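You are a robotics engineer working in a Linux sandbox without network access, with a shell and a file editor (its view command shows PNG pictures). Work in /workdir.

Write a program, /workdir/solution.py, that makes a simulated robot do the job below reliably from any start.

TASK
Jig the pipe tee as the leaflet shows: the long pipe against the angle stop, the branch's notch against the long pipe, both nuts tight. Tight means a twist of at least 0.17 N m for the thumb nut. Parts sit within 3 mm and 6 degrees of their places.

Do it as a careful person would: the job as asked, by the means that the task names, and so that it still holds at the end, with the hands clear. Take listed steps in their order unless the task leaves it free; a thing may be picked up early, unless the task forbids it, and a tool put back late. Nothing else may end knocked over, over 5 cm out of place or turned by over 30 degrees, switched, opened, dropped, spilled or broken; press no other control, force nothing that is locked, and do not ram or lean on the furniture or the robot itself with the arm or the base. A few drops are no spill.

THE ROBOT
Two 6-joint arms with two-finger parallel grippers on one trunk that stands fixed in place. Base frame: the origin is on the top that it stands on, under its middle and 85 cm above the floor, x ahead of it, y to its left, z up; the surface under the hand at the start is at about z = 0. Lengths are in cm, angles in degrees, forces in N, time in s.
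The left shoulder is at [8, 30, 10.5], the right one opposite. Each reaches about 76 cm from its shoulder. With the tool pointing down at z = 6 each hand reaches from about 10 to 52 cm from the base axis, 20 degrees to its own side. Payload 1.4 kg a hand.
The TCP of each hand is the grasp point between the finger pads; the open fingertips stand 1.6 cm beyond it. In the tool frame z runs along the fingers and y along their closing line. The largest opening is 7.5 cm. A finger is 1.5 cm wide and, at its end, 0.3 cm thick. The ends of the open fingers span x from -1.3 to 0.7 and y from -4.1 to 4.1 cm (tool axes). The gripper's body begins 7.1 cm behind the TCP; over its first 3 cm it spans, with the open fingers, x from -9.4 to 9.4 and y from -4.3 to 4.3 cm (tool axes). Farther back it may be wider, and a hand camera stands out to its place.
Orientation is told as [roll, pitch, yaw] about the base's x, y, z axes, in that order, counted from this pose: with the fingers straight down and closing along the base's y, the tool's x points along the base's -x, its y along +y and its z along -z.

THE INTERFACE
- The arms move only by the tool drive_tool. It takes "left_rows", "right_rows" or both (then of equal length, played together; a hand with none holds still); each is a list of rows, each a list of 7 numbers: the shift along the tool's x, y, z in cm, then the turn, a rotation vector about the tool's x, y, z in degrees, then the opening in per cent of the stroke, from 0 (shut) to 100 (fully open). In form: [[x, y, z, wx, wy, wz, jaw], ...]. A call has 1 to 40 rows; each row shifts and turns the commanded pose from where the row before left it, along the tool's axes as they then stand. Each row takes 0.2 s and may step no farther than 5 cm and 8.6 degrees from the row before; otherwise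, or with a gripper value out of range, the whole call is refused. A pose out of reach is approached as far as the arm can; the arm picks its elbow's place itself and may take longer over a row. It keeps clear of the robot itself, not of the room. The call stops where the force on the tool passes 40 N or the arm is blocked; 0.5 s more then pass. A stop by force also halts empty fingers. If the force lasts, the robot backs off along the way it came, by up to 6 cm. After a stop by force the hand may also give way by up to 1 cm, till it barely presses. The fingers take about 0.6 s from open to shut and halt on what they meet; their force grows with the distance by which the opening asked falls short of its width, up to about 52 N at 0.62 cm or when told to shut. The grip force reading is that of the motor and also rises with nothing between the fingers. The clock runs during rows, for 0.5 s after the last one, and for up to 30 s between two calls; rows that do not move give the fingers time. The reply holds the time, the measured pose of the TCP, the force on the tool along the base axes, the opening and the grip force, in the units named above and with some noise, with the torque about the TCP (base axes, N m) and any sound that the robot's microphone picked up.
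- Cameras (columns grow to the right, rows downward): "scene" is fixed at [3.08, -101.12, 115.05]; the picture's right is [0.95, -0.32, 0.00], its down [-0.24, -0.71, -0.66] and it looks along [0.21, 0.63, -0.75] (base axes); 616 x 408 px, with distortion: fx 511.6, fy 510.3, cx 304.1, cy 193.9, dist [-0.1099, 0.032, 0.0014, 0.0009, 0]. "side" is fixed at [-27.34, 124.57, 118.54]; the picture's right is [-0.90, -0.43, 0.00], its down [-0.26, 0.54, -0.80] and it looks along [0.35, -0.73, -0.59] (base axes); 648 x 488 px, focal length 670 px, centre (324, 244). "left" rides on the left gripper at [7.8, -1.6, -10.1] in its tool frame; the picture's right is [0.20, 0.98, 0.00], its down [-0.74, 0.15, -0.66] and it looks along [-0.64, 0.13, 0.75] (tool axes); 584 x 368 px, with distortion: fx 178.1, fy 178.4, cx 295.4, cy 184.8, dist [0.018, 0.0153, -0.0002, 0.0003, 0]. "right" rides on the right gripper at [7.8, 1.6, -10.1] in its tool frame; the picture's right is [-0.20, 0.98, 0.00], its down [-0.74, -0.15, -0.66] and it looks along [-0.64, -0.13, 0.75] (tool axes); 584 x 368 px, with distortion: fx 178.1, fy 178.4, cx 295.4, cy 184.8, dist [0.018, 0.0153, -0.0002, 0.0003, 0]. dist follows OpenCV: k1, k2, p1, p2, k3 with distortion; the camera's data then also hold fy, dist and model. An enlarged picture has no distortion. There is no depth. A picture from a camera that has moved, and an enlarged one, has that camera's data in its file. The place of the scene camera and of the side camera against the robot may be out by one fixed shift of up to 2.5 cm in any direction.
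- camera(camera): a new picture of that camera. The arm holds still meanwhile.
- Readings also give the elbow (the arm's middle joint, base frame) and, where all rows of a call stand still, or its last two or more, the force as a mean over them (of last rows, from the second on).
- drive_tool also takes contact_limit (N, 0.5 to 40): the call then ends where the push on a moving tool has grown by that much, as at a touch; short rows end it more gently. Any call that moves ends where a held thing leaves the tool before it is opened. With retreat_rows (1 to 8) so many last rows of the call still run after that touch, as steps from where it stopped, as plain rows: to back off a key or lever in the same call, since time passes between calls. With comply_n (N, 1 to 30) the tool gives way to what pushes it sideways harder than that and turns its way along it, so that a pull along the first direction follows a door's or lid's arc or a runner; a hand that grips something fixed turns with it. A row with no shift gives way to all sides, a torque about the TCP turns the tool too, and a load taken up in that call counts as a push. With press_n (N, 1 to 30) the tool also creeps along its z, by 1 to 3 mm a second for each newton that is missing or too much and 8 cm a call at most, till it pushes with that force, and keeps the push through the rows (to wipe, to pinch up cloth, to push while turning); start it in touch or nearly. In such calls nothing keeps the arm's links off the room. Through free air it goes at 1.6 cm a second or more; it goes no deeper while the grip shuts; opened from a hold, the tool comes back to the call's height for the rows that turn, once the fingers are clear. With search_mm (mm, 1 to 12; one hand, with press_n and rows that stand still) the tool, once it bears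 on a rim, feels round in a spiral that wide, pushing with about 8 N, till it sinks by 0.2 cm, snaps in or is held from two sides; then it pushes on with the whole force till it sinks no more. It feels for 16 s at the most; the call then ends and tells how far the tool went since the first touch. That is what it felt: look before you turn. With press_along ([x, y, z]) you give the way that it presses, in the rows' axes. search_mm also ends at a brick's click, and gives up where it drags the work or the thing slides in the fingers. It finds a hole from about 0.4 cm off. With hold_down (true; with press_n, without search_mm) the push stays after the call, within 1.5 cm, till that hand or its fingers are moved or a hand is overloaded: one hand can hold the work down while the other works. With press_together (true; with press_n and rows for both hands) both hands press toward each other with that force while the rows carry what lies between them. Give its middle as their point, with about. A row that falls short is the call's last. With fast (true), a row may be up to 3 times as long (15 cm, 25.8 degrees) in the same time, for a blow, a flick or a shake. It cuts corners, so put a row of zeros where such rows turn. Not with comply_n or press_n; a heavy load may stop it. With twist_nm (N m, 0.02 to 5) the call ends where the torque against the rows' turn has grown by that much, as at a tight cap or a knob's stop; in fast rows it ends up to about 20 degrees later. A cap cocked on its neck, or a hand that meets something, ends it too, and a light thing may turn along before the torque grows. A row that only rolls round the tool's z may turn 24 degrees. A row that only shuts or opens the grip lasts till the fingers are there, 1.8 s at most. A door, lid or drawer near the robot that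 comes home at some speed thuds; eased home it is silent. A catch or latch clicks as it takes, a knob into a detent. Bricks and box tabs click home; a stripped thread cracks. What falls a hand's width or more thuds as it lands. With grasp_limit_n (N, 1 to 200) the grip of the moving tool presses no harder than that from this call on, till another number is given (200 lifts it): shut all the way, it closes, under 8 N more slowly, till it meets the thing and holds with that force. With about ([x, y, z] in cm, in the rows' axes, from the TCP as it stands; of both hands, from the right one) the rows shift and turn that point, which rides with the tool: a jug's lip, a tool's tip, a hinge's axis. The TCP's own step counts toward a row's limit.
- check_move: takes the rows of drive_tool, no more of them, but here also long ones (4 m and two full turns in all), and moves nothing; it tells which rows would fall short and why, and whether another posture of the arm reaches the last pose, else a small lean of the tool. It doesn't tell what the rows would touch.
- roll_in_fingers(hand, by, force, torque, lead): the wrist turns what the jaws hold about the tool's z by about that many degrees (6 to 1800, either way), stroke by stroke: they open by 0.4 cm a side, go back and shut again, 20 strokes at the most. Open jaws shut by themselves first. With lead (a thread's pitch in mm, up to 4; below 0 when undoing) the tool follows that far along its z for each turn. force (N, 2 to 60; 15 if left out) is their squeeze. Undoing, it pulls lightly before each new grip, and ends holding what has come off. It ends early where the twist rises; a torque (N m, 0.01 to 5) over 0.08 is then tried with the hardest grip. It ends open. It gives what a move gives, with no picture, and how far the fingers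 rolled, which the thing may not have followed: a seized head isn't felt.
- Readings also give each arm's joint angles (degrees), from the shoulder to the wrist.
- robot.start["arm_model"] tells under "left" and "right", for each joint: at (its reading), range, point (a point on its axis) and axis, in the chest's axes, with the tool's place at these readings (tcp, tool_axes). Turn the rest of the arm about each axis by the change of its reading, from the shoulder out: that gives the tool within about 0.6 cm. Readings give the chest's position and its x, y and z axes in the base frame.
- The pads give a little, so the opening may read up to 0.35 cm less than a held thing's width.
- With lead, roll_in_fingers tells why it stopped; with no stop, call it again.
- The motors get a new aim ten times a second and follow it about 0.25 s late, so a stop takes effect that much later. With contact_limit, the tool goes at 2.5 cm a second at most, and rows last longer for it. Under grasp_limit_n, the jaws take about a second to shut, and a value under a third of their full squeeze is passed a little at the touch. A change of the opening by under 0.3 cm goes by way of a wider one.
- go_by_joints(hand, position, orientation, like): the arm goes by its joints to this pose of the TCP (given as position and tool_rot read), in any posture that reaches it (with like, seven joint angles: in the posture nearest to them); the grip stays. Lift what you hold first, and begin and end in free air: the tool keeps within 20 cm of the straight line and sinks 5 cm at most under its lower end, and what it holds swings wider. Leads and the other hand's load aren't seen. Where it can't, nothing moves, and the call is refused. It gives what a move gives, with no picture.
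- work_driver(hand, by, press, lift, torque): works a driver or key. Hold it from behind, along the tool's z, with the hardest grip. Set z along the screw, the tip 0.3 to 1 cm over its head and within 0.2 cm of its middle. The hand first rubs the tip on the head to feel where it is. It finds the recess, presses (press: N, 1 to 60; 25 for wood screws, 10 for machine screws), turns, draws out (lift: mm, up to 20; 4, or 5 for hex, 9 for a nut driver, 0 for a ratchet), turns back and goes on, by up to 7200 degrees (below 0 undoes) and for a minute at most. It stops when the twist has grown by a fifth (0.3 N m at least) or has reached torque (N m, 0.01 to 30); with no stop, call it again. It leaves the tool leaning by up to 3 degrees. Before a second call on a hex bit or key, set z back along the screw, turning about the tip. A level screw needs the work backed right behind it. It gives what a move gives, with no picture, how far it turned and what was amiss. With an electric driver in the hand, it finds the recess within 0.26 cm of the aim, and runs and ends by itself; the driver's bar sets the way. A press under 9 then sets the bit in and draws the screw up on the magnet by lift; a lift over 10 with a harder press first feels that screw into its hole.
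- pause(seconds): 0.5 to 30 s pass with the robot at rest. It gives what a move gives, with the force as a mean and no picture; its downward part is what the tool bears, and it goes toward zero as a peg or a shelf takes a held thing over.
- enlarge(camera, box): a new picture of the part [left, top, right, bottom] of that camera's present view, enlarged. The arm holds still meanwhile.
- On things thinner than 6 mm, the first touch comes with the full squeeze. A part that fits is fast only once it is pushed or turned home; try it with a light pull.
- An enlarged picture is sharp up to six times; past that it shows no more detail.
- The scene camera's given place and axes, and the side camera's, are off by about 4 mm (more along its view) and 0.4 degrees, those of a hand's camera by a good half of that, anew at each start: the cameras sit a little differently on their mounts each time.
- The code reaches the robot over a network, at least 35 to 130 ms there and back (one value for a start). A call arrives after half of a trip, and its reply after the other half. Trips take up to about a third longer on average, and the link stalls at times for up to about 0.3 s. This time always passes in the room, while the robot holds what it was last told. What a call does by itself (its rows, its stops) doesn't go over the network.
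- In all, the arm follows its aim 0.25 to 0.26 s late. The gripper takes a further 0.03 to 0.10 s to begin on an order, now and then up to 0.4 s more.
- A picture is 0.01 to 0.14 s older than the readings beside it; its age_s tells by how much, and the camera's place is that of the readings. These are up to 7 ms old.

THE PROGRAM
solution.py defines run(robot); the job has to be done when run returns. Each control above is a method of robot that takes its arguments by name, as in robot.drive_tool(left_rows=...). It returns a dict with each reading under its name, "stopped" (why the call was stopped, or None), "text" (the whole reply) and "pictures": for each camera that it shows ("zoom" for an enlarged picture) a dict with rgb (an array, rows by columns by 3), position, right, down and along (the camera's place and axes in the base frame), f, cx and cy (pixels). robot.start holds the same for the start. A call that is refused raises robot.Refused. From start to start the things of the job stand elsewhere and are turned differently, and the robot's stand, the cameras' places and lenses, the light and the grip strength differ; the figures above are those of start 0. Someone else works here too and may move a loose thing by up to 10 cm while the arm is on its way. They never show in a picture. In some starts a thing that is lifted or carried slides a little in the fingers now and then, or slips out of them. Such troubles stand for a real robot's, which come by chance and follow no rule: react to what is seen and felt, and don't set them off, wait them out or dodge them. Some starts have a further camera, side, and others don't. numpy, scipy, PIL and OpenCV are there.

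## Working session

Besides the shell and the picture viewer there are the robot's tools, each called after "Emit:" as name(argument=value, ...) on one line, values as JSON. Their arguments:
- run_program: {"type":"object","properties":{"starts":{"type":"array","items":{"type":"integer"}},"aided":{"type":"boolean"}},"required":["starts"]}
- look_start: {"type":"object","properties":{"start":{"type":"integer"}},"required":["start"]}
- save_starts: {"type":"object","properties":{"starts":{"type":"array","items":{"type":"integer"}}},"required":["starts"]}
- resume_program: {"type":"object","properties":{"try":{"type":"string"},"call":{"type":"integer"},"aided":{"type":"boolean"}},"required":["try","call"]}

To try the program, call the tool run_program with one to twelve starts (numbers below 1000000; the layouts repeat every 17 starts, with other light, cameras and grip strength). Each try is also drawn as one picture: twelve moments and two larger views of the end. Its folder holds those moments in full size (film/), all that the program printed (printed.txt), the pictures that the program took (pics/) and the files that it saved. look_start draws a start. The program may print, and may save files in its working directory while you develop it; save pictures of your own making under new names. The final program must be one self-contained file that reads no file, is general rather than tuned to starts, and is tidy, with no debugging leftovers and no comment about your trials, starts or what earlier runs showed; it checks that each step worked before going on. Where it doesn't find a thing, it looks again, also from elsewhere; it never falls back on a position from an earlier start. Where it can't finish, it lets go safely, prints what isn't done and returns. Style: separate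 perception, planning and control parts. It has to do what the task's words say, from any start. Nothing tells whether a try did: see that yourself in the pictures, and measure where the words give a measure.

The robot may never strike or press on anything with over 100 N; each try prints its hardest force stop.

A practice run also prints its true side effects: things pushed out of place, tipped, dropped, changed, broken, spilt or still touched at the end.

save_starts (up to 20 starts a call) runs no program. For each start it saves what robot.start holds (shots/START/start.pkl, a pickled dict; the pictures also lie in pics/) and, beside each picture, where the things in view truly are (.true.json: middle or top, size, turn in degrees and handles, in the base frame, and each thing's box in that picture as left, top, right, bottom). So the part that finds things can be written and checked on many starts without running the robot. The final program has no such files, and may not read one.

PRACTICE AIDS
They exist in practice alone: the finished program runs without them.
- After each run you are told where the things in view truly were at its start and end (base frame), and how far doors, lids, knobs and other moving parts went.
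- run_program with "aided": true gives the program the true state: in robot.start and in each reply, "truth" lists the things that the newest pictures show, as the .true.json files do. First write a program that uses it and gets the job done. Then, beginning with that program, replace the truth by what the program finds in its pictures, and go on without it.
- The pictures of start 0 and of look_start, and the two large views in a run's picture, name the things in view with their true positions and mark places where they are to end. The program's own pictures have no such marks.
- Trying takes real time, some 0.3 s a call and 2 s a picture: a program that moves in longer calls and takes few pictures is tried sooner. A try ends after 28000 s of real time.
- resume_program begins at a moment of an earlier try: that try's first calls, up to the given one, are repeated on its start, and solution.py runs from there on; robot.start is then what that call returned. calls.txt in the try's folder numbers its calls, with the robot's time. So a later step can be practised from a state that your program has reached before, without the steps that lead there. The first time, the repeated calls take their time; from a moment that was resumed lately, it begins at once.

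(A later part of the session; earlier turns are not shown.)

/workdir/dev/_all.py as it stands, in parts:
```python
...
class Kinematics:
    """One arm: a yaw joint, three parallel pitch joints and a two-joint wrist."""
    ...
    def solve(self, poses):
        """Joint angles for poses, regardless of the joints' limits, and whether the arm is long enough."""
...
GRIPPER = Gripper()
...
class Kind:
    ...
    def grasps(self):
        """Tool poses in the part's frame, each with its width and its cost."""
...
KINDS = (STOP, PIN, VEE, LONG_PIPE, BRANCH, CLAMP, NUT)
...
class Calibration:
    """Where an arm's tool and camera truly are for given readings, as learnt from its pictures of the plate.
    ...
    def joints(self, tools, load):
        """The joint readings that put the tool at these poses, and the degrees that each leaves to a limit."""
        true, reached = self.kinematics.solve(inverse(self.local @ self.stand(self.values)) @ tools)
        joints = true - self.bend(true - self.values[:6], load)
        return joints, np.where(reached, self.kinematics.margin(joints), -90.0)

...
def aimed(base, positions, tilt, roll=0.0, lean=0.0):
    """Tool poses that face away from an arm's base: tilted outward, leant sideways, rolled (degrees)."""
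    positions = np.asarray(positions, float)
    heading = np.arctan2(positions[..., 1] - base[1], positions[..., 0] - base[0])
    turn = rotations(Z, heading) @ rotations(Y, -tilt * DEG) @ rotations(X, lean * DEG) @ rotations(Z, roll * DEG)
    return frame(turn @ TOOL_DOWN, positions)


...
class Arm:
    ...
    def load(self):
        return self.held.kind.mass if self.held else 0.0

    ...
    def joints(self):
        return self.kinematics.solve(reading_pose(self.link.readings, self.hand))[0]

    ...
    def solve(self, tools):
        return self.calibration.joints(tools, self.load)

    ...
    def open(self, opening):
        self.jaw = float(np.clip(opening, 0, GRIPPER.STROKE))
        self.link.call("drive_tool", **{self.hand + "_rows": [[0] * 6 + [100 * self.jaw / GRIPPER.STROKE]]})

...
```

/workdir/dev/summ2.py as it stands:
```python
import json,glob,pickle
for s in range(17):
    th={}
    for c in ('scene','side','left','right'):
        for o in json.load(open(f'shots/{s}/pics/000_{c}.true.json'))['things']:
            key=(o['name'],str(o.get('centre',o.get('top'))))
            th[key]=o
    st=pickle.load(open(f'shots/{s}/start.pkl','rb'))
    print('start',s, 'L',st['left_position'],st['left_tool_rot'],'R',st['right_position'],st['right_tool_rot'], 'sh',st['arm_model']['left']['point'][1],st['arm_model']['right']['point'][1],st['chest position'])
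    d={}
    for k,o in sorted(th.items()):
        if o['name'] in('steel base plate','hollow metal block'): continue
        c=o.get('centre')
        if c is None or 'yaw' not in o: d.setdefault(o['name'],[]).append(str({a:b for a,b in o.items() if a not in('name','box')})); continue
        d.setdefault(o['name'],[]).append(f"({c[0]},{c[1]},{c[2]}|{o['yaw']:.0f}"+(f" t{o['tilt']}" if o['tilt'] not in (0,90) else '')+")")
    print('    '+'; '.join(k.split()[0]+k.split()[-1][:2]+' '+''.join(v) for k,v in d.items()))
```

```bash
cd /workdir && cat src/i_control.py src/k_job.py solution.py dev/hooks.py dev/lib.py dev/det.py dev/ed.py dev/fake.py
```

```text
# ============================================================================
# Control
# ============================================================================

class Link:
    """The robot's controls, with the latest readings."""

    def __init__(self, robot):
        self.robot, self.readings = robot, dict(robot.start)
        self.cameras = dict(robot.start["pictures"])

    def call(self, control, **arguments):
        try:
            reply = getattr(self.robot, control)(**arguments)
        except self.robot.Refused as refusal:
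            raise Trouble(f"{control} was refused: {refusal}") from None
        self.readings.update(reply)
        return reply

    def picture(self, camera, pose=None, points=None):
        """A new picture; with points, enlarged to the part that shows them from the camera's pose."""
        first = self.cameras[camera]
        size = np.array(first["rgb"].shape[1::-1])
        if points is not None:
            local = apply(inverse(told_pose(first) if pose is None else pose), points)
            local[:, 2] = np.maximum(local[:, 2], 0.3 * norm(local[:, :2]) + 0.1)
            distortion = np.array(first.get("dist", np.zeros(5)), float)
            pixels = cv2.projectPoints(local, np.zeros(3), np.zeros(3), camera_matrix(first), distortion)[0][:, 0]
            low, high = np.clip(pixels.min(0), 0, size), np.clip(pixels.max(0), 0, size)
            extent = size * np.clip(((high - low) / size).max(), 0.17, 1)
            if extent[0] < 0.85 * size[0]:
                corner = np.clip((low + high - extent) / 2, 0, size - extent)
                box_ = [int(value) for value in np.r_[corner, corner + extent]]
                return self.call("enlarge", camera=camera, box=box_)["pictures"]["zoom"]
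        return self.call("camera", camera=camera)["pictures"][camera]


class Arm:
    """One arm with its hand and camera. Poses are true poses in the world frame."""

    def __init__(self, link, hand):
        start = link.readings
        self.link, self.hand = link, hand
        self.kinematics = Kinematics(start["arm_model"][hand], np.array(start["chest position"]))
        self.calibration = Calibration(self.kinematics)
        self.mount = inverse(reading_pose(start, hand)) @ told_pose(link.cameras[hand])
        self.view = View(link.cameras[hand], self.mount, GRIPPER.solids(GRIPPER.STROKE))
        shoulder, elbow = self.kinematics.points[1:3]
        self.upper_arm = drum(4.5, -4, norm(elbow - shoulder) + 4).at(frame(turn_between(Z, elbow - shoulder), shoulder))
        self.jaw = GRIPPER.STROKE  # the opening that is asked for
        self.partner, self.parked = None, False
        self.held = self.hold = None  # the part in the fingers, and its pose in the tool's frame

    def reading(self, name):
        return np.array(self.link.readings[f"{self.hand}_{name}"])

    @property
    def load(self):
        return self.held.kind.mass if self.held else 0.0

    @property
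    def joints(self):
        return self.kinematics.solve(reading_pose(self.link.readings, self.hand))[0]

    @property
    def tool(self):
        return self.forward(self.joints)

    @property
    def camera(self):
        return self.tool @ self.calibration.camera_seat @ self.mount

    def forward(self, joints):
        return self.calibration.tool(joints, self.load)

    def shoulder(self, joints):
        """The displacement of the upper arm from the model's reference posture."""
        calibration = self.calibration
        return calibration.stand(calibration.values) @ self.kinematics.links(joints + calibration.values[:6])[1]

    def solve(self, tools):
        return self.calibration.joints(tools, self.load)

    def outline(self):
        """Points of the hand and of what it holds in the tool's frame, and the clearance that each needs."""
        if not self.held:
            return GRIPPER.points(self.jaw), GRIPPER.allowance
        skin = apply(self.hold, self.held.kind.shape.skin)
        return np.r_[GRIPPER.points(self.reading("opening")), skin], np.r_[GRIPPER.allowance, np.zeros(len(skin))]

    def obstacles(self):
        """The robot's own solids that this hand has to keep clear of."""
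        other = self.partner
        pillars = [drum(4.5, 0, 13, *self.calibration.base[:2]), drum(13, 0, 45, *other.calibration.base[:2])]
        trunk = apply(self.calibration.stand(self.calibration.values), np.zeros(3))[:2]
        pillars += [drum(5.5, 0, 10, *trunk), drum(2.5, 10, 45, *trunk)]
        return pillars + [Solid(apply(other.tool, GRIPPER.points(GRIPPER.STROKE)[::7]))]

    def drive(self, tools, **options):
        """Move through the poses, one row each; tells why the move was stopped, if it was."""
        readings = self.kinematics.forward(np.r_[[self.joints], self.solve(np.asarray(tools))[0]])
        steps = difference(inverse(readings[:-1]) @ readings[1:], np.eye(4)) / [1, 1, 1, DEG, DEG, DEG]
        rows = np.c_[steps, np.full(len(steps), 100 * self.jaw / GRIPPER.STROKE)].tolist()
        for first in range(0, len(rows), 40):
            stopped = self.link.call("drive_tool", **{self.hand + "_rows": rows[first:first + 40]}, **options)["stopped"]
            if stopped:
                return stopped
        return None

    def line(self, goal, stride=1.5, **options):
        """Move straight to the goal, by at most stride a row."""
        start = self.tool
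        twist = difference(goal, start)
        count = int(np.ceil(max(norm(twist[:3]) / stride, norm(twist[3:]) / (7 * DEG), 1e-3)))
        return self.drive([nudge(start, twist * (i + 1) / count) for i in range(count)], **options)

    def heading(self, tool):
        x, y, _ = tool[:3, 3] - self.calibration.base
        return np.arctan2(y, x)

    def posture(self, tool):
        joints, margin = self.solve(tool)
        if margin < 0:
            raise Trouble(f"a pose is out of the {self.hand} arm's reach")
        return joints

    def park(self, scene):
        """Draw the arm in and turn it aside, out of the way of the other arm."""
        if not self.parked:
            self.travel(scene, tucked(self, self.heading(self.tool)))
            self.travel(scene, tucked(self, np.sign(self.kinematics.base[1]) * 80 * DEG))
            self.parked = True

    def visit(self, scene, joints):
        """Take a posture in the work area, with the other arm out of the way."""
        self.partner.park(scene)
        if self.parked:
            self.parked = False
            self.travel(scene, tucked(self, self.heading(self.forward(joints))))
        self.travel(scene, joints)

    def travel(self, scene, joints):
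        """Go to a posture through free air."""
        for _ in range(2):
            stopped = self.drive(plan_path(Space(scene, self), joints)[1:])
            distance, angle = gap(self.tool, self.forward(joints))
            if distance < 2 and angle < 5:
                return
        raise Trouble(f"the {self.hand} hand did not get to its goal ({stopped})")

    def open(self, opening):
        self.jaw = float(np.clip(opening, 0, GRIPPER.STROKE))
        self.link.call("drive_tool", **{self.hand + "_rows": [[0] * 6 + [100 * self.jaw / GRIPPER.STROKE]]})

    def look(self, points=None):
        picture = self.link.picture(self.hand, self.camera, points)
        hand = [solid.at(self.tool) for solid in GRIPPER.solids(self.reading("opening"))]
        return View(picture, self.camera, hand + [self.upper_arm.at(self.shoulder(self.joints))])

    def sight_plate(self, scene, view):
        """Improve the calibration by a picture of the plate; gives the view with its camera's pose put right."""
        tool = self.tool @ self.calibration.camera_seat
        hiders = [solid for part in scene.parts if part is not self.held for solid in part.solids()]
        if self.held:
            hiders += [solid.at(self.tool @ self.hold) for solid in self.held.kind.shape.solids]
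        known = len(self.calibration.sightings)
        fit = fit_plate(view, scene.plate, tool, hiders, afresh=known < 2)
        if fit.support < 0.65 and 2 <= known < 6:
            fit = fit_plate(view, scene.plate, tool, hiders, afresh=True)
        note("plate", self, view, fit)
        if fit.support < (0.6 if known < 6 else 0.45) or fit.count < (150 if known < 6 else 50):
            return None
        self.calibration.learn(self.joints, self.load, scene.plate @ inverse(fit.pose) @ tool, fit.information)
        return view.placed(self.camera)


def note(*arguments):
    pass


# ============================================================================
# The job
# ============================================================================

class Job:
    def __init__(self, robot):
        self.link = Link(robot)
        self.arms = [Arm(self.link, hand) for hand in HANDS]
        self.arms[0].partner, self.arms[1].partner = self.arms[::-1]
        self.scene = Scene(shift(200, 0, PLATE_HEIGHT))

    def look_out(self, arm, heading):
        """A wide view from high up; the heading counts in degrees towards the arm's own side."""
        arm.visit(self.scene, tucked(arm, np.sign(arm.kinematics.base[1]) * heading * DEG))
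        return arm.look()

    def find_fixture(self):
        """Look round until two views agree on the plate's place."""
        seen = []
        for arm, heading in itertools.product(self.arms, (-15, -45, 15, 45)):
            plate = find_plate(self.look_out(arm, heading), arm.tool)
            if plate is not None:
                for other in seen:
                    other = min(other @ HALF_TURNS, key=lambda pose: gap(pose, plate)[1])
                    distance, angle = gap(plate, other)
                    if distance < 3.5 and angle < 10:
                        self.scene = Scene(nudge(plate, difference(other, plate) / 2))
                        return
                seen.append(plate)
        raise Trouble("the fixture plate is not to be seen")

    def calibrate(self, arm):
        targets = apply(self.scene.plate, np.c_[HOLES, np.zeros(len(HOLES))])
        for seed in range(3):
            missing = 6 - len(arm.calibration.sightings)
            for joints in plan_views(Space(self.scene, arm), targets, missing, seed, (15, 20)):
                arm.visit(self.scene, joints)
                arm.sight_plate(self.scene, arm.look(apply(self.scene.plate, lattice((-12, 12), (-17, 17), [0]))))

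    def survey(self, arm, centre, count):
        targets = centre * [1, 1, 0] + lattice(np.arange(-15, 16, 5), np.arange(-17.5, 18, 5), [2.5])
        views = []
        for joints in plan_views(Space(self.scene, arm), targets, count):
            arm.visit(self.scene, joints)
            views.append(arm.look(targets))
        return views
import sys; sys.path[:0]=['/workdir/dev']
from hooks import *
def run(robot):
    S=load();L=install(S,robot);log=L['log'];out=dict(truth=robot.start.get('truth'),survey=[],over=[])
    try:
        job=L['job']=S.Job(robot)
        job.find_fixture();sc=job.scene;log('plate',sc.plate[:3,3],sc.plate[:2,0])
        over=[]
        arms=[a for a in job.arms if S.norm(a.kinematics.base-sc.plate[:3,3])<62]
        for a in arms:
            job.calibrate(a)
            for h in (-50,0,50): over.append(job.look_out(a,h))
        out['over']=[L['meta'](v) for v in over]
        sc.boards=S.find_boards(over,(0,-80),(65,100));log('boards',[b[:2,3] for b in sc.boards])
        for b in sorted(sc.boards,key=lambda b:b[1,3]):
            a=min(arms,key=lambda a:S.norm(a.calibration.base-b[:3,3]))
            vs=job.survey(a,b[:3,3],4);out['survey'].append([L['meta'](v) for v in vs]);log('surveyed',a.hand,len(vs))
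        out['cal']=[(a.calibration.values,a.calibration.sightings,a.kinematics) for a in job.arms];out['plate']=sc.plate;out['boards']=sc.boards
    except Exception: log(traceback.format_exc());print(traceback.format_exc()[-300:])
    out['notes']=L['notes'];out['calls']=L['calls'];pickle.dump(out,open('out.pkl','wb'));print('real',time.time()-L['t0'],'cpu',time.process_time())
"""development wrapper: logs calls, saves views"""
import sys,time,pickle,traceback,importlib.util,glob
import numpy as np, cv2
cv2.setNumThreads(1)
np.set_printoptions(precision=2,suppress=True,linewidth=170)
def load():
    import types
    src=''.join(open(f).read() for f in sorted(glob.glob('/workdir/src/[a-z]_*.py')))
    m=types.ModuleType('_all');m.__file__='_src.py';open('_src.py','w').write(src);sys.modules['_all']=m;exec(compile(src,'_src.py','exec'),m.__dict__);return m
def pack(v):
    return dict(rgb=cv2.imencode('.png',v.raw)[1],focal=v.focal,centre=v.centre,pose=v.pose,riders=[s.corners for s in v.riders],valid=np.packbits(v.valid>.5),size=v.size)
def install(S,robot):
    L=dict(notes=[],calls=[],f=open('log.txt','w'),t0=time.time(),n=0)
    def log(*a): print(f"[{L['n']} {L.get('t',0):.0f}s {time.time()-L['t0']:.0f}r]",*a,file=L['f'],flush=True)
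    L['log']=log
    call0=S.Link.call
    def call(self,control,**k):
        r=call0(self,control,**k);L['n']+=1;L['t']=self.readings['time_s']
        if r.get('stopped'): log('   stopped:',control,r['stopped'][:230])
        L['calls'].append((control,k,{a:b for a,b in r.items() if a!='pictures'}))
        return r
    S.Link.call=call
    init0=S.View.__init__
    def init(self,picture,*a,**k):
        init0(self,picture,*a,**k);self.call=L['n']
    S.View.__init__=init
    def note(what,*a):
        if what=='plate':
            arm,view,fit=a;plate=L['job'].scene.plate;t=arm.tool;d=S.difference(plate@S.inverse(fit.pose)@t,t)
            log('plate',arm.hand,'sup %.2f n %d'%(fit.support,fit.count),d[:3],d[3:]/S.DEG)
            L['notes'].append(('plate',meta(view),fit.pose,fit.support))
        elif what=='part':
            label,kind,view,pose,fit=a;d=S.difference(fit.pose,pose)
            log(label,kind,'sup %.2f n %d'%(fit.support,fit.count),fit.pose[:3,3],'d',d[:3],d[3:]/S.DEG)
            L['notes'].append(('part',meta(view),fit.pose,fit.support,kind.name,label,pose))
        elif what=='fixed': L['notes'].append(('fixed',meta(a[1])))
        else: log(what,*a)
    def meta(v): return dict(call=v.call,pose=v.pose,riders=[s.corners for s in v.riders])
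    L['meta']=meta
    S.note=note
    return L
import sys,glob,pickle,json,time
sys.path[:0]=['/workdir/dev']
_src=''.join(open(f).read() for f in sorted(glob.glob('/workdir/src/[a-z]_*.py')))
open('/workdir/dev/_all.py','w').write(_src)
from _all import *
np.set_printoptions(precision=2,suppress=True,linewidth=170)
def draw(view,items,sc=1.5,solids=(),img=None):
    im=cv2.resize((view.rgb[...,::-1]*255).astype(np.uint8),None,fx=sc,fy=sc,interpolation=cv2.INTER_CUBIC) if img is None else img
    for it in items:
        shape,pose=it[:2];col=it[2] if len(it)>2 else (0,255,0)
        eye=apply(inverse(pose),view.eye);p=shape.samples(eye)[0];k=view.in_sight(apply(pose,p))
        for s in shape.solids: k[k]=~s.blocks(eye,p[k])
        for u in view.project(apply(pose,p[k]))[0]: cv2.circle(im,tuple(np.round(((u+.5)*sc-.5)*16).astype(int)),14,col,-1,cv2.LINE_AA,4)
    for s in solids:
        u,d=view.project(s.corners)
        if d.min()>.5: cv2.polylines(im,[cv2.convexHull(np.round(((u+.5)*sc-.5)*16).astype(np.int32))],True,(255,0,255),1,cv2.LINE_AA,4)
    return im
def mont(ims,cols,out='/workdir/dev/a.png'):
    H=max(i.shape[0] for i in ims);W=max(i.shape[1] for i in ims);t=[]
    for i in ims: c=np.zeros((H,W,3),np.uint8);c[:i.shape[0],:i.shape[1]]=i;t.append(c)
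    while len(t)%cols:t.append(t[0]*0)
    cv2.imwrite(out,np.vstack([np.hstack(t[i:i+cols]) for i in range(0,len(t),cols)]))
def loadpic(path):
    d=json.load(open(path[:-4]+'.json'));d['rgb']=cv2.imread(path)[...,::-1].copy();return d
import os
def run_dir(s): return sorted(glob.glob(f'/workdir/runs/*_start{s}'))[-1]
def pic_of(d,call,calls):
    """picture taken by the call-th call (1-based)"""
    n=sum(1 for c in calls[:call] if c[0] in('camera','enlarge'))
    fs=sorted(f for f in glob.glob(d+'/pics/*.png') if not os.path.basename(f).startswith('000'))
    return loadpic(fs[n-1])
def view_of(d,meta,calls): return View(pic_of(d,meta['call'],calls),meta['pose'],[Solid(c).at(meta['pose']) for c in meta['riders']])
from lib import *
import _all
COUNTS=[(k,sum(s.kind is k for s in STEPS)) for k in (STOP,VEE,PIN,CLAMP,NUT,LONG_PIPE,BRANCH)]
NAMES={'branch pipe':'notched branch pipe'}
def load_run(s):
    d=run_dir(s);o=pickle.load(open(d+'/out.pkl','rb'));vs=[]
    for n in o['notes']:
        if n[0]=='plate' and n[3]>.6:
            v=view_of(d,n[1],o['calls']);vs.append(v.placed(o['plate']@inverse(n[2])@v.pose))
    plate=orient_plate(vs,o['plate'])
    vs+=[view_of(d,m,o['calls']) for m in sum(o['survey'],[])+o.get('over',[])]
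    sc=Scene(plate);sc.boards=o['boards'];return o,sc,vs
def truth_of(n):
    th={}
    for c in ('scene','side','left','right'):
        for t in json.load(open(f'/workdir/shots/{n%17}/pics/000_{c}.true.json'))['things']: th[(t['name'],str(t.get('centre')))]=t
    return list(th.values())
Y0={0:-9,1:6,2:1,3:-9,4:-9,5:21,6:-4,7:11,8:-9,9:1,10:31,11:-9,12:-9,13:1,14:6,15:-9,16:41}
def report(s,sc):
    T=shift(32.5,Y0[s%17],3)@inverse(sc.plate);tr=truth_of(s);out=[]
    for p in sc.parts:
        m=apply(T,p.middle);c=[t for t in tr if t['name']==NAMES.get(p.kind.name,p.kind.name)]
        t=min(c,key=lambda t:norm(m-t['centre']));e=m-t['centre']
        out.append(f"{p.kind.name.split()[0]}{'!!' if norm(e)>1 else ''}({e[0]:.1f} {e[1]:.1f} {e[2]:.1f})")
    return f'{len(sc.parts)} '+' '.join(out)
if __name__=='__main__':
  verbose='-v' in sys.argv
  for s in [int(a) for a in sys.argv[1:] if a[0]!='-']:
    o,sc,vs=load_run(s);t0=time.time()
    if verbose:_all.note=lambda *a:print('  ',*a)
    pts=np.concatenate([b.corners for b in sc.slabs()]);lo,hi=pts.min(0)-12,pts.max(0)+12
    sc.boards=find_boards(vs,lo,hi);t1=time.time()
    H=Hull(vs,lo,hi,{k.colour for k in KINDS},sc.slabs());t2=time.time()
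    for k,n in COUNTS: sc.parts+=find_parts(vs,H,k,n,sc)[0]
    print(s,report(s,sc),[b[2,3].round(2) for b in sc.boards],'t %.1f %.1f %.1f'%(t1-t0,t2-t1,time.time()-t2))
    ims=[cv2.resize(draw(v,[(p.kind.shape,p.pose) for p in sc.parts]+[(BOARD,b,(255,0,255)) for b in sc.boards],1),(584,368)) for v in [view_of(run_dir(s),m,o['calls']) for m in sum(o['survey'],[])]]
    mont(ims,3)
def sub(f,a,b,c=1):
    f='/workdir/src/'+f;s=open(f).read();assert a in s,(f,a);open(f,'w').write(s.replace(a,b,c))
def between(f,a,b,new):
    f='/workdir/src/'+f;s=open(f).read();i=s.index(a);j=s.index(b,i+1) if b else len(s);open(f,'w').write(s[:i]+new+s[j:])
"""a kinematic stand-in for the robot, to catch plain bugs"""
import sys,os,pickle
sys.path[:0]=['/workdir/dev','/workdir']
from lib import *
class Fake:
    class Refused(Exception): pass
    def __init__(s,n):
        s.start=pickle.load(open(f'/workdir/shots/{n}/start.pkl','rb'));s.P={h:reading_pose(s.start,h) for h in HANDS};s.t=0;s.o={h:7.5 for h in HANDS}
    def drive_tool(s,**k):
        r={'stopped':None}
        for h in HANDS:
            for row in k.get(h+'_rows',[]):
                assert norm(row[:3])<=5 and norm(row[3:6])<=8.6,row
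                s.P[h]=s.P[h]@frame(rot(np.array(row[3:6])*DEG),row[:3]);s.t+=.2;s.o[h]=row[6]*.075
            r[h+'_position']=s.P[h][:3,3].tolist();r[h+'_tool_rot']=Rotation.from_matrix(s.P[h][:3,:3]@TOOL_DOWN).as_euler('xyz',degrees=True).tolist();r[h+'_opening']=s.o[h]
        s.t+=.6;r['time_s']=s.t;return r
    def camera(s,camera): return {'pictures':{camera:s.start['pictures'][camera]},'stopped':None}
    def enlarge(s,camera,box): return {'pictures':{'zoom':s.start['pictures'][camera]},'stopped':None}
if __name__=='__main__':
    os.makedirs('/tmp/fake',exist_ok=True);os.chdir('/tmp/fake');import solution;solution.run(Fake(int(sys.argv[1])));print(open('log.txt').read()[-2500:])
```

```bash
cd /workdir && ls; ls runs | tail -30; ls start0/pics; python dev/summ2.py | head -60 | cut -c1-260
```

```text
dev
pics
runs
shots
solution.py
src
src_old
start0
002_start7
003_start7
004_start14
005_start14
006_start14
007_start2
007_start6
007_start8
008_start17
008_start18
008_start19
008_start20
008_start21
008_start22
008_start23
008_start24
008_start25
009_start1
009_start26
009_start27
009_start28
009_start29
009_start30
009_start31
009_start32
009_start33
009_start4
009_start5
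009_start6
000_left.json
000_left.png
000_right.json
000_right.png
000_scene.json
000_scene.png
000_side.json
000_side.png
start 0 L [39.86, 29.73, 12.86] [-0.3, -0.2, 0.3] R [39.88, -29.79, 13.09] [0.2, -0.3, -0.3] sh [8.0, 29.99, 0.0] [8.0, -29.99, 0.0] [-0.01, -0.0, 10.49]
    anglest (22.6,26.0,4.4|-90); bridgecl (19.9,-47.8,2.6|-66); fixturepl (32.5,-9.0,5.3|-90); lockingpi (19.1,8.2,2.8|-180)(38.7,9.2,2.8|-23); longpi (33.4,-38.0,3.3|-98); notchedpi (37.9,-48.2,3.3|-98); pipebo (32.7,-43.0,1.2|-98); thumbnu (21.3,18.8,2.9|-14
start 1 L [21.62, 62.39, 13.59] [3.7, -3.9, -1.3] R [39.94, -29.77, 13.11] [0.3, -0.3, 0.5] sh [7.04, 31.71, -0.01] [8.0, -29.99, 0.01] [-0.01, 0.01, 10.5]
    anglest (21.8,45.2,4.4|104); axisbu {'centre': [3.5, 76.2, 6.0], 'handles': [[3.5, 76.2, 6.4]], 'moves': 'slides', 'axis': [0.0, 0.0, -1.0], 'now': -0.0, 'shut_open': [0.0, 0.4]}; bridgecl (31.4,-36.1,1.0|8); emergencykn {'centre': [9.0, 68.4, 8.2], 'handl
start 2 L [39.97, 29.73, 11.45] [-0.3, -0.5, 0.2] R [39.81, -29.78, 13.08] [0.2, -0.1, -0.4] sh [8.0, 29.99, 0.0] [8.0, -29.99, 0.0] [-0.01, 0.02, 10.49]
    anglest (21.2,34.3,4.4|-90); bridgecl (32.3,-41.5,1.8|-39 t25); gasno (51.3,-52.8,2.7|-30); lockingpi (24.0,42.8,2.8|177)(35.3,40.7,2.8|10); longpi (27.2,-25.0,3.3|-80); notchedpi (34.6,-33.4,3.3|-80); pipebo (28.1,-30.0,1.2|-80); steelst (28.0,-54.0,0.3|-
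start 3 L [39.87, 29.7, 13.17] [-0.3, -0.2, 0.3] R [39.87, -29.76, 13.09] [0.3, -0.3, -0.3] sh [8.0, 29.99, 0.0] [8.0, -29.99, 0.0] [0.0, 0.01, 10.52]
    anglest (20.6,28.0,4.4|-107); bridgecl (19.3,-47.7,2.6|-77); fixturepl (32.5,-9.0,5.3|-90); lockingpi (29.5,14.4,3.2|-107)(35.2,12.7,3.2|-107); longpi (32.0,-37.3,3.3|-97); notchedpi (36.7,-47.4,3.3|-97); pipebo (31.4,-42.3,1.2|-97); thumbnu (17.5,21.4,2.9
start 4 L [39.79, 29.75, 13.18] [-0.2, -0.1, 0.3] R [39.83, -29.78, 13.11] [0.3, -0.2, -0.3] sh [8.0, 29.99, 0.0] [8.0, -29.99, 0.0] [-0.01, 0.01, 10.49]
    anglest (20.2,30.7,4.4|-99); bridgecl (18.0,-46.8,1.8|-32 t25); fixturepl (32.5,-9.0,5.3|-90); lockingpi (19.3,0.6,2.8|-29)(39.2,10.3,2.8|-164); longpi (31.7,-38.3,3.3|-93); notchedpi (37.1,-48.1,3.3|-93); pipebo (31.4,-43.4,1.2|-93); thumbnu (18.2,22.4,2.
start 5 L [6.97, 57.06, 13.18] [0.2, 0.3, 0.3] R [39.92, -29.77, 13.12] [0.4, -0.3, 0.0] sh [6.4, 31.96, 0.0] [8.0, -29.99, 0.0] [0.0, 0.0, 10.51]
    anglest (19.9,54.4,4.4|-86); bridgecl (19.9,-9.1,1.8|-144 t25); emergencykn {'centre': [9.0, 83.4, 8.2], 'handles': [[9.0, 83.4, 8.6]], 'moves': 'slides', 'axis': [0.0, 0.0, -1.0], 'now': 0.0, 'shut_open': [0.0, 0.7]}; gasno (51.3,-32.8,2.7|-30); lockingpi
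start 6 L [39.65, 29.71, 13.66] [-0.3, 0.3, 0.2] R [39.79, -29.78, 12.97] [0.2, 0.5, -0.3] sh [8.0, 29.99, 0.0] [8.0, -29.99, 0.0] [-0.01, 0.01, 10.51]
    anglest (22.6,31.0,4.4|-90); bridgecl (19.4,-45.2,1.8|-124 t25); fixturepl (32.5,-4.0,5.3|-90); lockingpi (36.8,38.2,2.8|179)(41.0,20.5,3.2|-90); longpi (26.2,-30.3,3.3|-94); notchedpi (31.5,-40.1,3.3|-94); pipebo (25.9,-35.3,1.2|-94); thumbnu (29.8,19.0,2
start 7 L [15.88, 53.96, 13.33] [0.5, 0.3, 0.3] R [39.76, -29.71, 12.99] [0.3, 0.4, -0.2] sh [7.03, 31.71, 0.0] [8.0, -29.99, 0.0] [0.0, -0.0, 10.5]
    anglest (17.2,48.9,4.4|-89); bridgecl (26.3,-32.5,1.3|75 t8); emergencykn {'centre': [9.0, 73.4, 8.2], 'handles': [[9.0, 73.4, 8.6]], 'moves': 'slides', 'axis': [0.0, 0.0, -1.0], 'now': 0.0, 'shut_open': [0.0, 0.7]}; gasno (51.3,-42.8,2.7|-30); lockingpi (
start 8 L [39.88, 29.74, 13.41] [-0.3, -0.1, 0.2] R [39.76, -29.73, 13.21] [0.3, 0.0, -0.3] sh [8.0, 29.99, 0.0] [8.0, -29.99, 0.0] [-0.01, -0.0, 10.49]
    anglest (22.6,26.0,4.4|-90); bridgecl (20.7,-42.8,1.8|36 t25); fixturepl (32.5,-9.0,5.3|-90); lockingpi (19.3,9.3,2.8|-154)(34.3,10.2,2.8|8); longpi (34.0,-33.7,3.3|-88); notchedpi (40.2,-43.0,3.3|-88); pipebo (34.2,-38.8,1.2|-88); thumbnu (23.1,17.4,2.9|-
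start 9 L [19.76, 52.17, 12.15] [0.3, 0.4, 0.2] R [39.82, -29.79, 13.09] [0.3, -0.2, -0.3] sh [7.28, 31.54, 0.0] [8.0, -29.99, 0.0] [0.02, 0.0, 10.49]
    anglest (18.1,33.2,4.4|-84); axisbu {'centre': [3.5, 71.2, 6.0], 'handles': [[3.5, 71.2, 6.4]], 'moves': 'slides', 'axis': [0.0, 0.0, -1.0], 'now': -0.0, 'shut_open': [0.0, 0.4]}; bridgecl (20.2,-32.5,1.8|19 t25); emergencykn {'centre': [9.0, 63.4, 8.2], '
start 10 L [8.6, 64.2, 12.71] [0.4, 0.4, 0.2] R [39.92, -29.79, 13.11] [0.3, -0.3, -0.2] sh [6.41, 31.96, 0.0] [8.0, -29.99, 0.0] [-0.01, -0.01, 10.51]
    anglest (21.4,67.4,4.4|-72); bridgecl (18.6,-10.0,1.8|101 t25); gasno (51.3,-22.8,2.7|-30); lockingpi (30.6,54.0,2.8|118)(38.7,48.8,2.8|-178); longpi (23.9,5.8,3.3|-79); notchedpi (31.5,-2.4,3.3|-79); steelst (27.5,-40.0,0.3|-95)(28.0,-24.0,0.3|-87); thumb
start 11 L [39.9, 29.75, 13.17] [-0.2, -0.3, 0.3] R [39.79, -29.73, 13.12] [0.3, 0.0, -0.2] sh [8.0, 29.99, 0.0] [8.0, -29.99, 0.0] [0.02, -0.0, 10.5]
    anglest (19.0,26.4,4.4|-82); bridgecl (39.4,-27.4,1.0|21); fixturepl (32.5,-9.0,5.3|-90); lockingpi (22.7,11.5,2.8|23)(32.8,17.9,3.2|-82); longpi (33.3,-34.7,3.3|-89); notchedpi (39.3,-44.2,3.3|-89); pipebo (33.4,-39.8,1.2|-89); thumbnu (22.0,20.2,2.9|87)(
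start 12 L [39.94, 29.77, 11.58] [-0.3, -0.3, 0.2] R [39.94, -29.74, 13.1] [0.3, -0.4, -0.1] sh [8.0, 29.99, 0.0] [8.0, -29.99, 0.0] [0.01, 0.0, 10.5]
    anglest (18.6,25.9,4.4|77); bridgecl (32.8,-26.5,1.1|-17); fixturepl (32.5,-9.0,5.3|-90); lockingpi (25.8,11.3,2.8|76)(36.3,9.5,2.8|-87); longpi (30.3,-34.7,3.3|-106); notchedpi (33.4,-45.4,3.3|-106); pipebo (28.9,-39.6,1.2|-106); thumbnu (18.0,18.7,2.9|89
start 13 L [39.6, 29.75, 13.3] [-0.3, 0.3, 0.3] R [39.69, -29.75, 13.16] [0.2, 0.2, -0.5] sh [8.0, 29.99, 0.0] [8.0, -29.99, 0.0] [0.0, 0.01, 10.5]
    anglest (22.6,36.0,4.4|-90); bridgecl (23.8,-41.6,1.0|-160); gasno (51.3,-52.8,2.7|-30); lockingpi (28.3,18.5,2.8|-94)(32.7,20.5,2.8|154); longpi (33.0,-24.0,3.3|-89); notchedpi (39.2,-33.3,3.3|-89); pipebo (33.2,-29.0,1.2|-89); steelst (28.0,-54.0,0.3|-87
start 14 L [39.78, 29.72, 13.2] [-0.2, 0.0, 0.2] R [39.86, -29.75, 13.13] [0.2, -0.2, -0.2] sh [8.0, 29.99, 0.0] [8.0, -29.99, 0.0] [-0.0, 0.01, 10.49]
    anglest (22.6,41.0,4.4|-90); bridgecl (30.9,-35.2,1.0|180); fixturepl (32.5,6.0,5.3|-90); gasno (51.3,-47.8,2.7|-30); lockingpi (18.4,30.6,2.8|-57)(34.6,24.2,2.8|-68); longpi (29.2,-19.0,3.3|-90); notchedpi (35.1,-28.5,3.3|-90); pipebo (29.2,-24.1,1.2|-90)
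start 15 L [39.86, 29.75, 13.05] [-0.2, -0.2, 0.3] R [40.0, -29.77, 13.05] [0.3, -0.5, -0.2] sh [8.0, 29.99, 0.0] [8.0, -29.99, 0.0] [0.0, -0.02, 10.51]
    anglest (17.9,28.4,4.4|-89); bridgecl (22.1,-51.7,1.3|-143 t7); fixturepl (32.5,-9.0,5.3|-90); lockingpi (26.1,9.7,2.8|14)(33.5,9.0,2.8|-164); longpi (33.6,-34.7,3.3|-91); notchedpi (39.3,-44.3,3.3|-91); pipebo (33.5,-39.8,1.2|-91); thumbnu (17.9,21.5,2.9|
start 16 L [39.86, 29.73, 13.16] [-0.3, -0.2, 0.2] R [39.9, -29.77, 13.11] [0.2, -0.3, -0.3] sh [8.0, 29.99, 0.0] [8.0, -29.99, 0.0] [-0.01, -0.01, 10.5]
    anglest (22.6,76.0,4.4|-90); bridgecl (11.6,2.6,1.0|98); fixturepl (32.5,41.0,5.3|-90); lockingpi (25.4,60.1,2.8|84)(35.0,65.5,3.2|-90); longpi (23.3,16.3,3.3|-76); notchedpi (31.2,8.4,3.3|-76); steelst (27.5,-30.0,0.3|-95); thumbnu (23.0,65.5,2.9|-90)(29.
```

View /workdir/start0/pics/000_side.png

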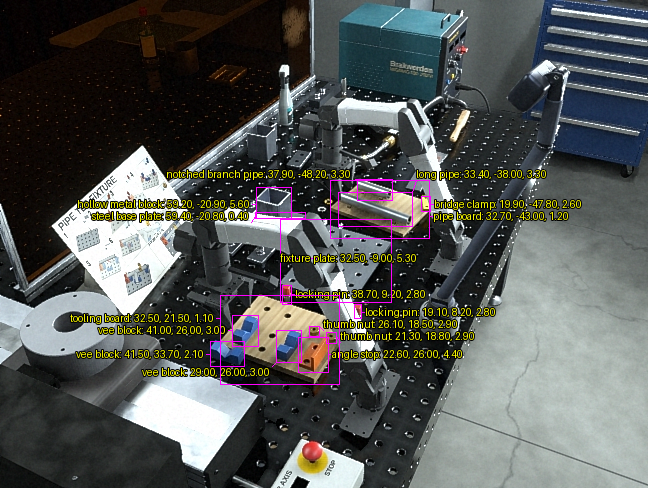

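```bash
cd /workdir && python - <<'E'
import json
d=json.load(open('shots/0/pics/000_side.true.json'))
print(d.keys())
for t in d['things']: print({k:v for k,v in t.items() if k!='box'})
for k in d:
    if k!='things': print(k,d[k])
E
ls pics dev | head -80; tail -20 runs/009_start1/log.txt | cut -c1-200
```

```text
dict_keys(['time_s', 'things'])
{'name': 'vee block', 'centre': [41.0, 26.0, 3.0], 'size': [7.4, 2.8, 4.2], 'yaw': -90.0, 'tilt': 0, 'foot_top_z': [0.9, 5.1]}
{'name': 'vee block', 'centre': [41.5, 33.7, 2.1], 'size': [7.4, 2.8, 4.2], 'yaw': -176.0, 'tilt': 0, 'foot_top_z': [0.0, 4.2]}
{'name': 'vee block', 'centre': [29.0, 26.0, 3.0], 'size': [7.4, 2.8, 4.2], 'yaw': -90.0, 'tilt': 0, 'foot_top_z': [0.9, 5.1]}
{'name': 'angle stop', 'centre': [22.6, 26.0, 4.4], 'size': [7.4, 4.2, 4.6], 'yaw': -90.0, 'tilt': 0, 'foot_top_z': [2.1, 6.7]}
{'name': 'locking pin', 'centre': [38.7, 9.2, 2.8], 'size': [2.2, 2.2, 5.6], 'yaw': -23.0, 'tilt': 0, 'foot_top_z': [0.0, 5.6]}
{'name': 'locking pin', 'centre': [19.1, 8.2, 2.8], 'size': [2.2, 2.2, 5.6], 'yaw': -180.0, 'tilt': 0, 'foot_top_z': [0.0, 5.6]}
{'name': 'long pipe', 'centre': [33.4, -38.0, 3.3], 'size': [3.4, 3.4, 24.5], 'yaw': -98.0, 'tilt': 90, 'foot_top_z': [1.5, 5.0]}
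{'name': 'notched branch pipe', 'centre': [37.9, -48.2, 3.3], 'size': [3.4, 3.4, 11.8], 'yaw': -98.0, 'tilt': 90, 'foot_top_z': [1.5, 5.0]}
{'name': 'bridge clamp', 'centre': [19.9, -47.8, 2.6], 'size': [7.4, 2.2, 2.1], 'yaw': -66.0, 'tilt': 0, 'foot_top_z': [1.6, 3.7]}
{'name': 'thumb nut', 'centre': [26.1, 18.5, 2.9], 'size': [2.5, 2.5, 1.6], 'yaw': -171.0, 'tilt': 0, 'foot_top_z': [2.1, 3.7]}
{'name': 'thumb nut', 'centre': [21.3, 18.8, 2.9], 'size': [2.5, 2.5, 1.6], 'yaw': -147.0, 'tilt': 0, 'foot_top_z': [2.1, 3.7]}
{'name': 'tooling board', 'centre': [32.5, 21.5, 1.1], 'size': [20.0, 26.0, 2.1], 'yaw': -90.0, 'tilt': 0, 'foot_top_z': [0.0, 2.1]}
{'name': 'pipe board', 'centre': [32.7, -43.0, 1.2], 'size': [20.0, 26.0, 2.3], 'yaw': -98.0, 'tilt': 0, 'foot_top_z': [0.0, 2.3]}
{'name': 'hollow metal block', 'centre': [59.2, -20.9, 5.6], 'size': [8.0, 8.0, 9.6], 'yaw': -90.0, 'tilt': 0, 'foot_top_z': [0.8, 10.5]}
{'name': 'fixture plate', 'centre': [32.5, -9.0, 5.3], 'size': [30.0, 20.0, 10.5], 'yaw': -90.0, 'tilt': 0, 'foot_top_z': [0.0, 10.5]}
{'name': 'steel base plate', 'centre': [59.4, -20.8, 0.4], 'size': [15.7, 16.0, 0.8], 'yaw': -90.0, 'tilt': 0, 'foot_top_z': [0.0, 0.8]}
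time_s 0.0
dev:
__pycache__
_all.py
a.png
b.png
cal1.pkl
cal2.pkl
calib0.py
calib1.py
calib2.py
calib3.py
det.py
dims.py
dims2.py
dims3.py
ed.py
ex1.py
fake.py
hooks.py
kin0.py
lib.py
mont.py
sc0.png
sc1.png
sc2.png
summ.py
summ.txt
summ2.py
t.py
t_ik.py

pics:
[8 28s 68r] found 0.31171444595325376 572 [62.98 14.21  2.75] [-1.   -0.04 -0.01]
[10 36s 104r] found 0.3899414590037885 428 [58.05 35.31  1.78] [ 0.02 -1.   -0.03]
[15 51s 156r] found 0.8164562723114027 319 [30.35  6.03  3.05] [-1.   -0.06 -0.03]
[17 60s 189r] found 0.7177546736893211 569 [31.07  6.81  4.04] [-1.   -0.07 -0.02]
[17 60s 189r] plate [32.49  6.07  3.  ] [-1.   -0.04]
[22 81s 216r] plate left sup 0.82 n 511 [-0.14  0.53 -0.88] [1.46 2.14 1.5 ]
[24 85s 225r] plate left sup 0.82 n 382 [0.62 0.51 0.31] [ 0.6   0.54 -0.13]
[26 90s 232r] plate left sup 0.81 n 490 [-0.17  0.07 -0.07] [-0.08 -0.49 -0.16]
[28 92s 236r] plate left sup 0.79 n 561 [-0.17 -0.04 -0.31] [0.87 0.06 0.05]
[30 94s 240r] plate left sup 0.75 n 556 [-0.04  0.14 -0.01] [-0.18  0.01 -0.06]
[32 98s 247r] plate left sup 0.82 n 483 [-0.11 -0.05 -0.02] [ 0.16  0.08 -0.19]
[43 118s 282r] plate right sup 0.72 n 555 [ 0.78 -0.2  -0.76] [-0.88  2.34 -1.14]
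[45 122s 288r] plate right sup 0.72 n 468 [-0.8   0.52  0.31] [-0.15 -0.24 -0.26]
[47 125s 295r] plate right sup 0.73 n 319 [-0.49 -0.19 -0.75] [-0.95 -0.5  -0.15]
[49 130s 302r] plate right sup 0.70 n 537 [0.25 0.01 0.04] [-0.07 -0.22  0.12]
[51 132s 309r] plate right sup 0.73 n 546 [-0.06 -0.23 -0.  ] [ 0.12 -0.27 -0.1 ]
[53 134s 314r] plate right sup 0.78 n 383 [ 0.11 -0.04  0.08] [-0.18  0.07 -0.07]
[59 142s 333r] boards [array([29.5, 39. ]), array([ 30.5, -25. ])]
[67 157s 356r] surveyed right 4
[78 178s 386r] surveyed left 4
```

```bash
cd /workdir && python - <<'E'
import sys;sys.path[:0]=['dev']
from lib import *
st=pickle.load(open('shots/0/start.pkl','rb'))
k=Kinematics(st['arm_model']['left'],np.array(st['chest position']))
print(np.degrees(k.limits).T, np.degrees(k.zero),k.points,k.axes,k.base)
c=Calibration(k)
T=aimed(k.base,np.random.uniform((10,-10,3),(45,50,15),(20000,3)),np.random.uniform(0,40,20000),np.random.uniform(-180,180,20000))
t=time.time();c.joints(T,0.);print((time.time()-t)/2e4*1e6,'us')
t=time.time();k.solve(T);print((time.time()-t)/2e4*1e6,'us')
for kd in KINDS: t=time.time();print(kd,len(kd.grasps[0]),len(kd.symmetries),len(kd.shape.skin),time.time()-t)
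print(len(GRIPPER.shut))
for n in (1,5,7,10,15,16):
    for t in json.load(open(f'shots/{n}/pics/000_scene.true.json'))['things']:
        if t['name'] in('bridge clamp','notched branch pipe','long pipe','pipe board'): print(n,{k:v for k,v in t.items() if k!='box'})
E
cat dev/summ2.py; python dev/summ2.py | grep -o "veebl[^;]*;"
```

```text
[[-148.  -88.    2.  -88.    2. -118.]
 [ 173.  118.  175.   88.  178.  118.]] [ 0.27 24.83 73.32 81.65 89.72  0.53] [[ 5.99 30.    6.4 ]
 [ 7.99 29.99 10.49]
 [19.08 29.93 34.45]
 [44.18 29.81 36.92]
 [48.15 29.8  29.53]
 [44.22 29.8  25.99]] [[ 0.  0. -1.]
 [ 0.  1.  0.]
 [ 0.  1.  0.]
 [ 0.  1.  0.]
 [ 1. -0.  0.]
 [-0.  0.  1.]] [ 5.99 30.    0.  ]
4.967212677001953 us
1.205909252166748 us
angle stop 306 1 166 0.08879828453063965
locking pin 174 24 271 0.04127001762390137
vee block 384 2 208 0.09759068489074707
long pipe 74 48 414 0.02872753143310547
branch pipe 2914 2 276 0.5250966548919678
bridge clamp 340 2 150 0.059036970138549805
thumb nut 96 24 168 0.011178255081176758
304
1 {'name': 'long pipe', 'centre': [28.2, -19.9, 3.3], 'size': [3.4, 3.4, 24.5], 'yaw': -78.0, 'tilt': 90, 'foot_top_z': [1.5, 5.0]}
1 {'name': 'notched branch pipe', 'centre': [36.0, -28.0, 3.3], 'size': [3.4, 3.4, 11.8], 'yaw': -78.0, 'tilt': 90, 'foot_top_z': [1.5, 5.0]}
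1 {'name': 'bridge clamp', 'centre': [31.4, -36.1, 1.0], 'size': [7.4, 2.2, 2.1], 'yaw': 8.0, 'tilt': 0, 'foot_top_z': [0.0, 2.1]}
1 {'name': 'pipe board', 'centre': [29.3, -24.9, 1.2], 'size': [20.0, 26.0, 2.3], 'yaw': -78.0, 'tilt': 0, 'foot_top_z': [0.0, 2.3]}
5 {'name': 'long pipe', 'centre': [33.8, -3.1, 3.3], 'size': [3.4, 3.4, 24.5], 'yaw': -93.0, 'tilt': 90, 'foot_top_z': [1.5, 5.0]}
5 {'name': 'notched branch pipe', 'centre': [39.3, -12.9, 3.3], 'size': [3.4, 3.4, 11.8], 'yaw': -93.0, 'tilt': 90, 'foot_top_z': [1.5, 5.1]}
5 {'name': 'bridge clamp', 'centre': [19.9, -9.1, 1.8], 'size': [7.4, 2.2, 2.1], 'yaw': -144.0, 'tilt': 25, 'foot_top_z': [-0.7, 4.3]}
5 {'name': 'pipe board', 'centre': [33.6, -8.2, 1.2], 'size': [20.0, 26.0, 2.3], 'yaw': -93.0, 'tilt': 0, 'foot_top_z': [0.0, 2.3]}
7 {'name': 'long pipe', 'centre': [32.8, -15.0, 3.3], 'size': [3.4, 3.4, 24.5], 'yaw': -89.0, 'tilt': 90, 'foot_top_z': [1.5, 5.0]}
7 {'name': 'notched branch pipe', 'centre': [39.0, -24.3, 3.3], 'size': [3.4, 3.4, 11.8], 'yaw': -89.0, 'tilt': 90, 'foot_top_z': [1.5, 5.0]}
7 {'name': 'bridge clamp', 'centre': [26.3, -32.5, 1.3], 'size': [7.4, 2.2, 2.1], 'yaw': 75.0, 'tilt': 8, 'foot_top_z': [-0.2, 2.8]}
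7 {'name': 'pipe board', 'centre': [33.0, -20.1, 1.2], 'size': [20.0, 26.0, 2.3], 'yaw': -89.0, 'tilt': 0, 'foot_top_z': [0.0, 2.3]}
10 {'name': 'long pipe', 'centre': [23.9, 5.8, 3.3], 'size': [3.4, 3.4, 24.5], 'yaw': -79.0, 'tilt': 90, 'foot_top_z': [1.5, 5.0]}
10 {'name': 'notched branch pipe', 'centre': [31.5, -2.4, 3.3], 'size': [3.4, 3.4, 11.8], 'yaw': -79.0, 'tilt': 90, 'foot_top_z': [1.5, 5.0]}
10 {'name': 'bridge clamp', 'centre': [18.6, -10.0, 1.8], 'size': [7.4, 2.2, 2.1], 'yaw': 101.0, 'tilt': 25, 'foot_top_z': [-0.7, 4.3]}
15 {'name': 'long pipe', 'centre': [33.6, -34.7, 3.3], 'size': [3.4, 3.4, 24.5], 'yaw': -91.0, 'tilt': 90, 'foot_top_z': [1.5, 5.0]}
15 {'name': 'notched branch pipe', 'centre': [39.3, -44.3, 3.3], 'size': [3.4, 3.4, 11.8], 'yaw': -91.0, 'tilt': 90, 'foot_top_z': [1.5, 5.0]}
15 {'name': 'bridge clamp', 'centre': [22.1, -51.7, 1.3], 'size': [7.4, 2.2, 2.1], 'yaw': -143.0, 'tilt': 7, 'foot_top_z': [-0.2, 2.8]}
15 {'name': 'pipe board', 'centre': [33.5, -39.8, 1.2], 'size': [20.0, 26.0, 2.3], 'yaw': -91.0, 'tilt': 0, 'foot_top_z': [0.0, 2.3]}
16 {'name': 'long pipe', 'centre': [23.3, 16.3, 3.3], 'size': [3.4, 3.4, 24.5], 'yaw': -76.0, 'tilt': 90, 'foot_top_z': [1.5, 5.0]}
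16 {'name': 'notched branch pipe', 'centre': [31.2, 8.4, 3.3], 'size': [3.4, 3.4, 11.8], 'yaw': -76.0, 'tilt': 90, 'foot_top_z': [1.5, 5.0]}
16 {'name': 'bridge clamp', 'centre': [11.6, 2.6, 1.0], 'size': [7.4, 2.2, 2.1], 'yaw': 98.0, 'tilt': 0, 'foot_top_z': [0.0, 2.1]}
import json,glob,pickle
for s in range(17):
    th={}
    for c in ('scene','side','left','right'):
        for o in json.load(open(f'shots/{s}/pics/000_{c}.true.json'))['things']:
            key=(o['name'],str(o.get('centre',o.get('top'))))
            th[key]=o
    st=pickle.load(open(f'shots/{s}/start.pkl','rb'))
    print('start',s, 'L',st['left_position'],st['left_tool_rot'],'R',st['right_position'],st['right_tool_rot'], 'sh',st['arm_model']['left']['point'][1],st['arm_model']['right']['point'][1],st['chest position'])
    d={}
    for k,o in sorted(th.items()):
        if o['name'] in('steel base plate','hollow metal block'): continue
        c=o.get('centre')
        if c is None or 'yaw' not in o: d.setdefault(o['name'],[]).append(str({a:b for a,b in o.items() if a not in('name','box')})); continue
        d.setdefault(o['name'],[]).append(f"({c[0]},{c[1]},{c[2]}|{o['yaw']:.0f}"+(f" t{o['tilt']}" if o['tilt'] not in (0,90) else '')+")")
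    print('    '+'; '.join(k.split()[0]+k.split()[-1][:2]+' '+''.join(v) for k,v in d.items()))
veebl (27.5,69.3,3.0|-72)(33.2,71.2,3.0|-72)(38.9,73.0,3.0|-72);
veebl (29.0,76.0,3.0|-90)(31.1,83.9,2.1|168)(35.0,76.0,3.0|-90);
```

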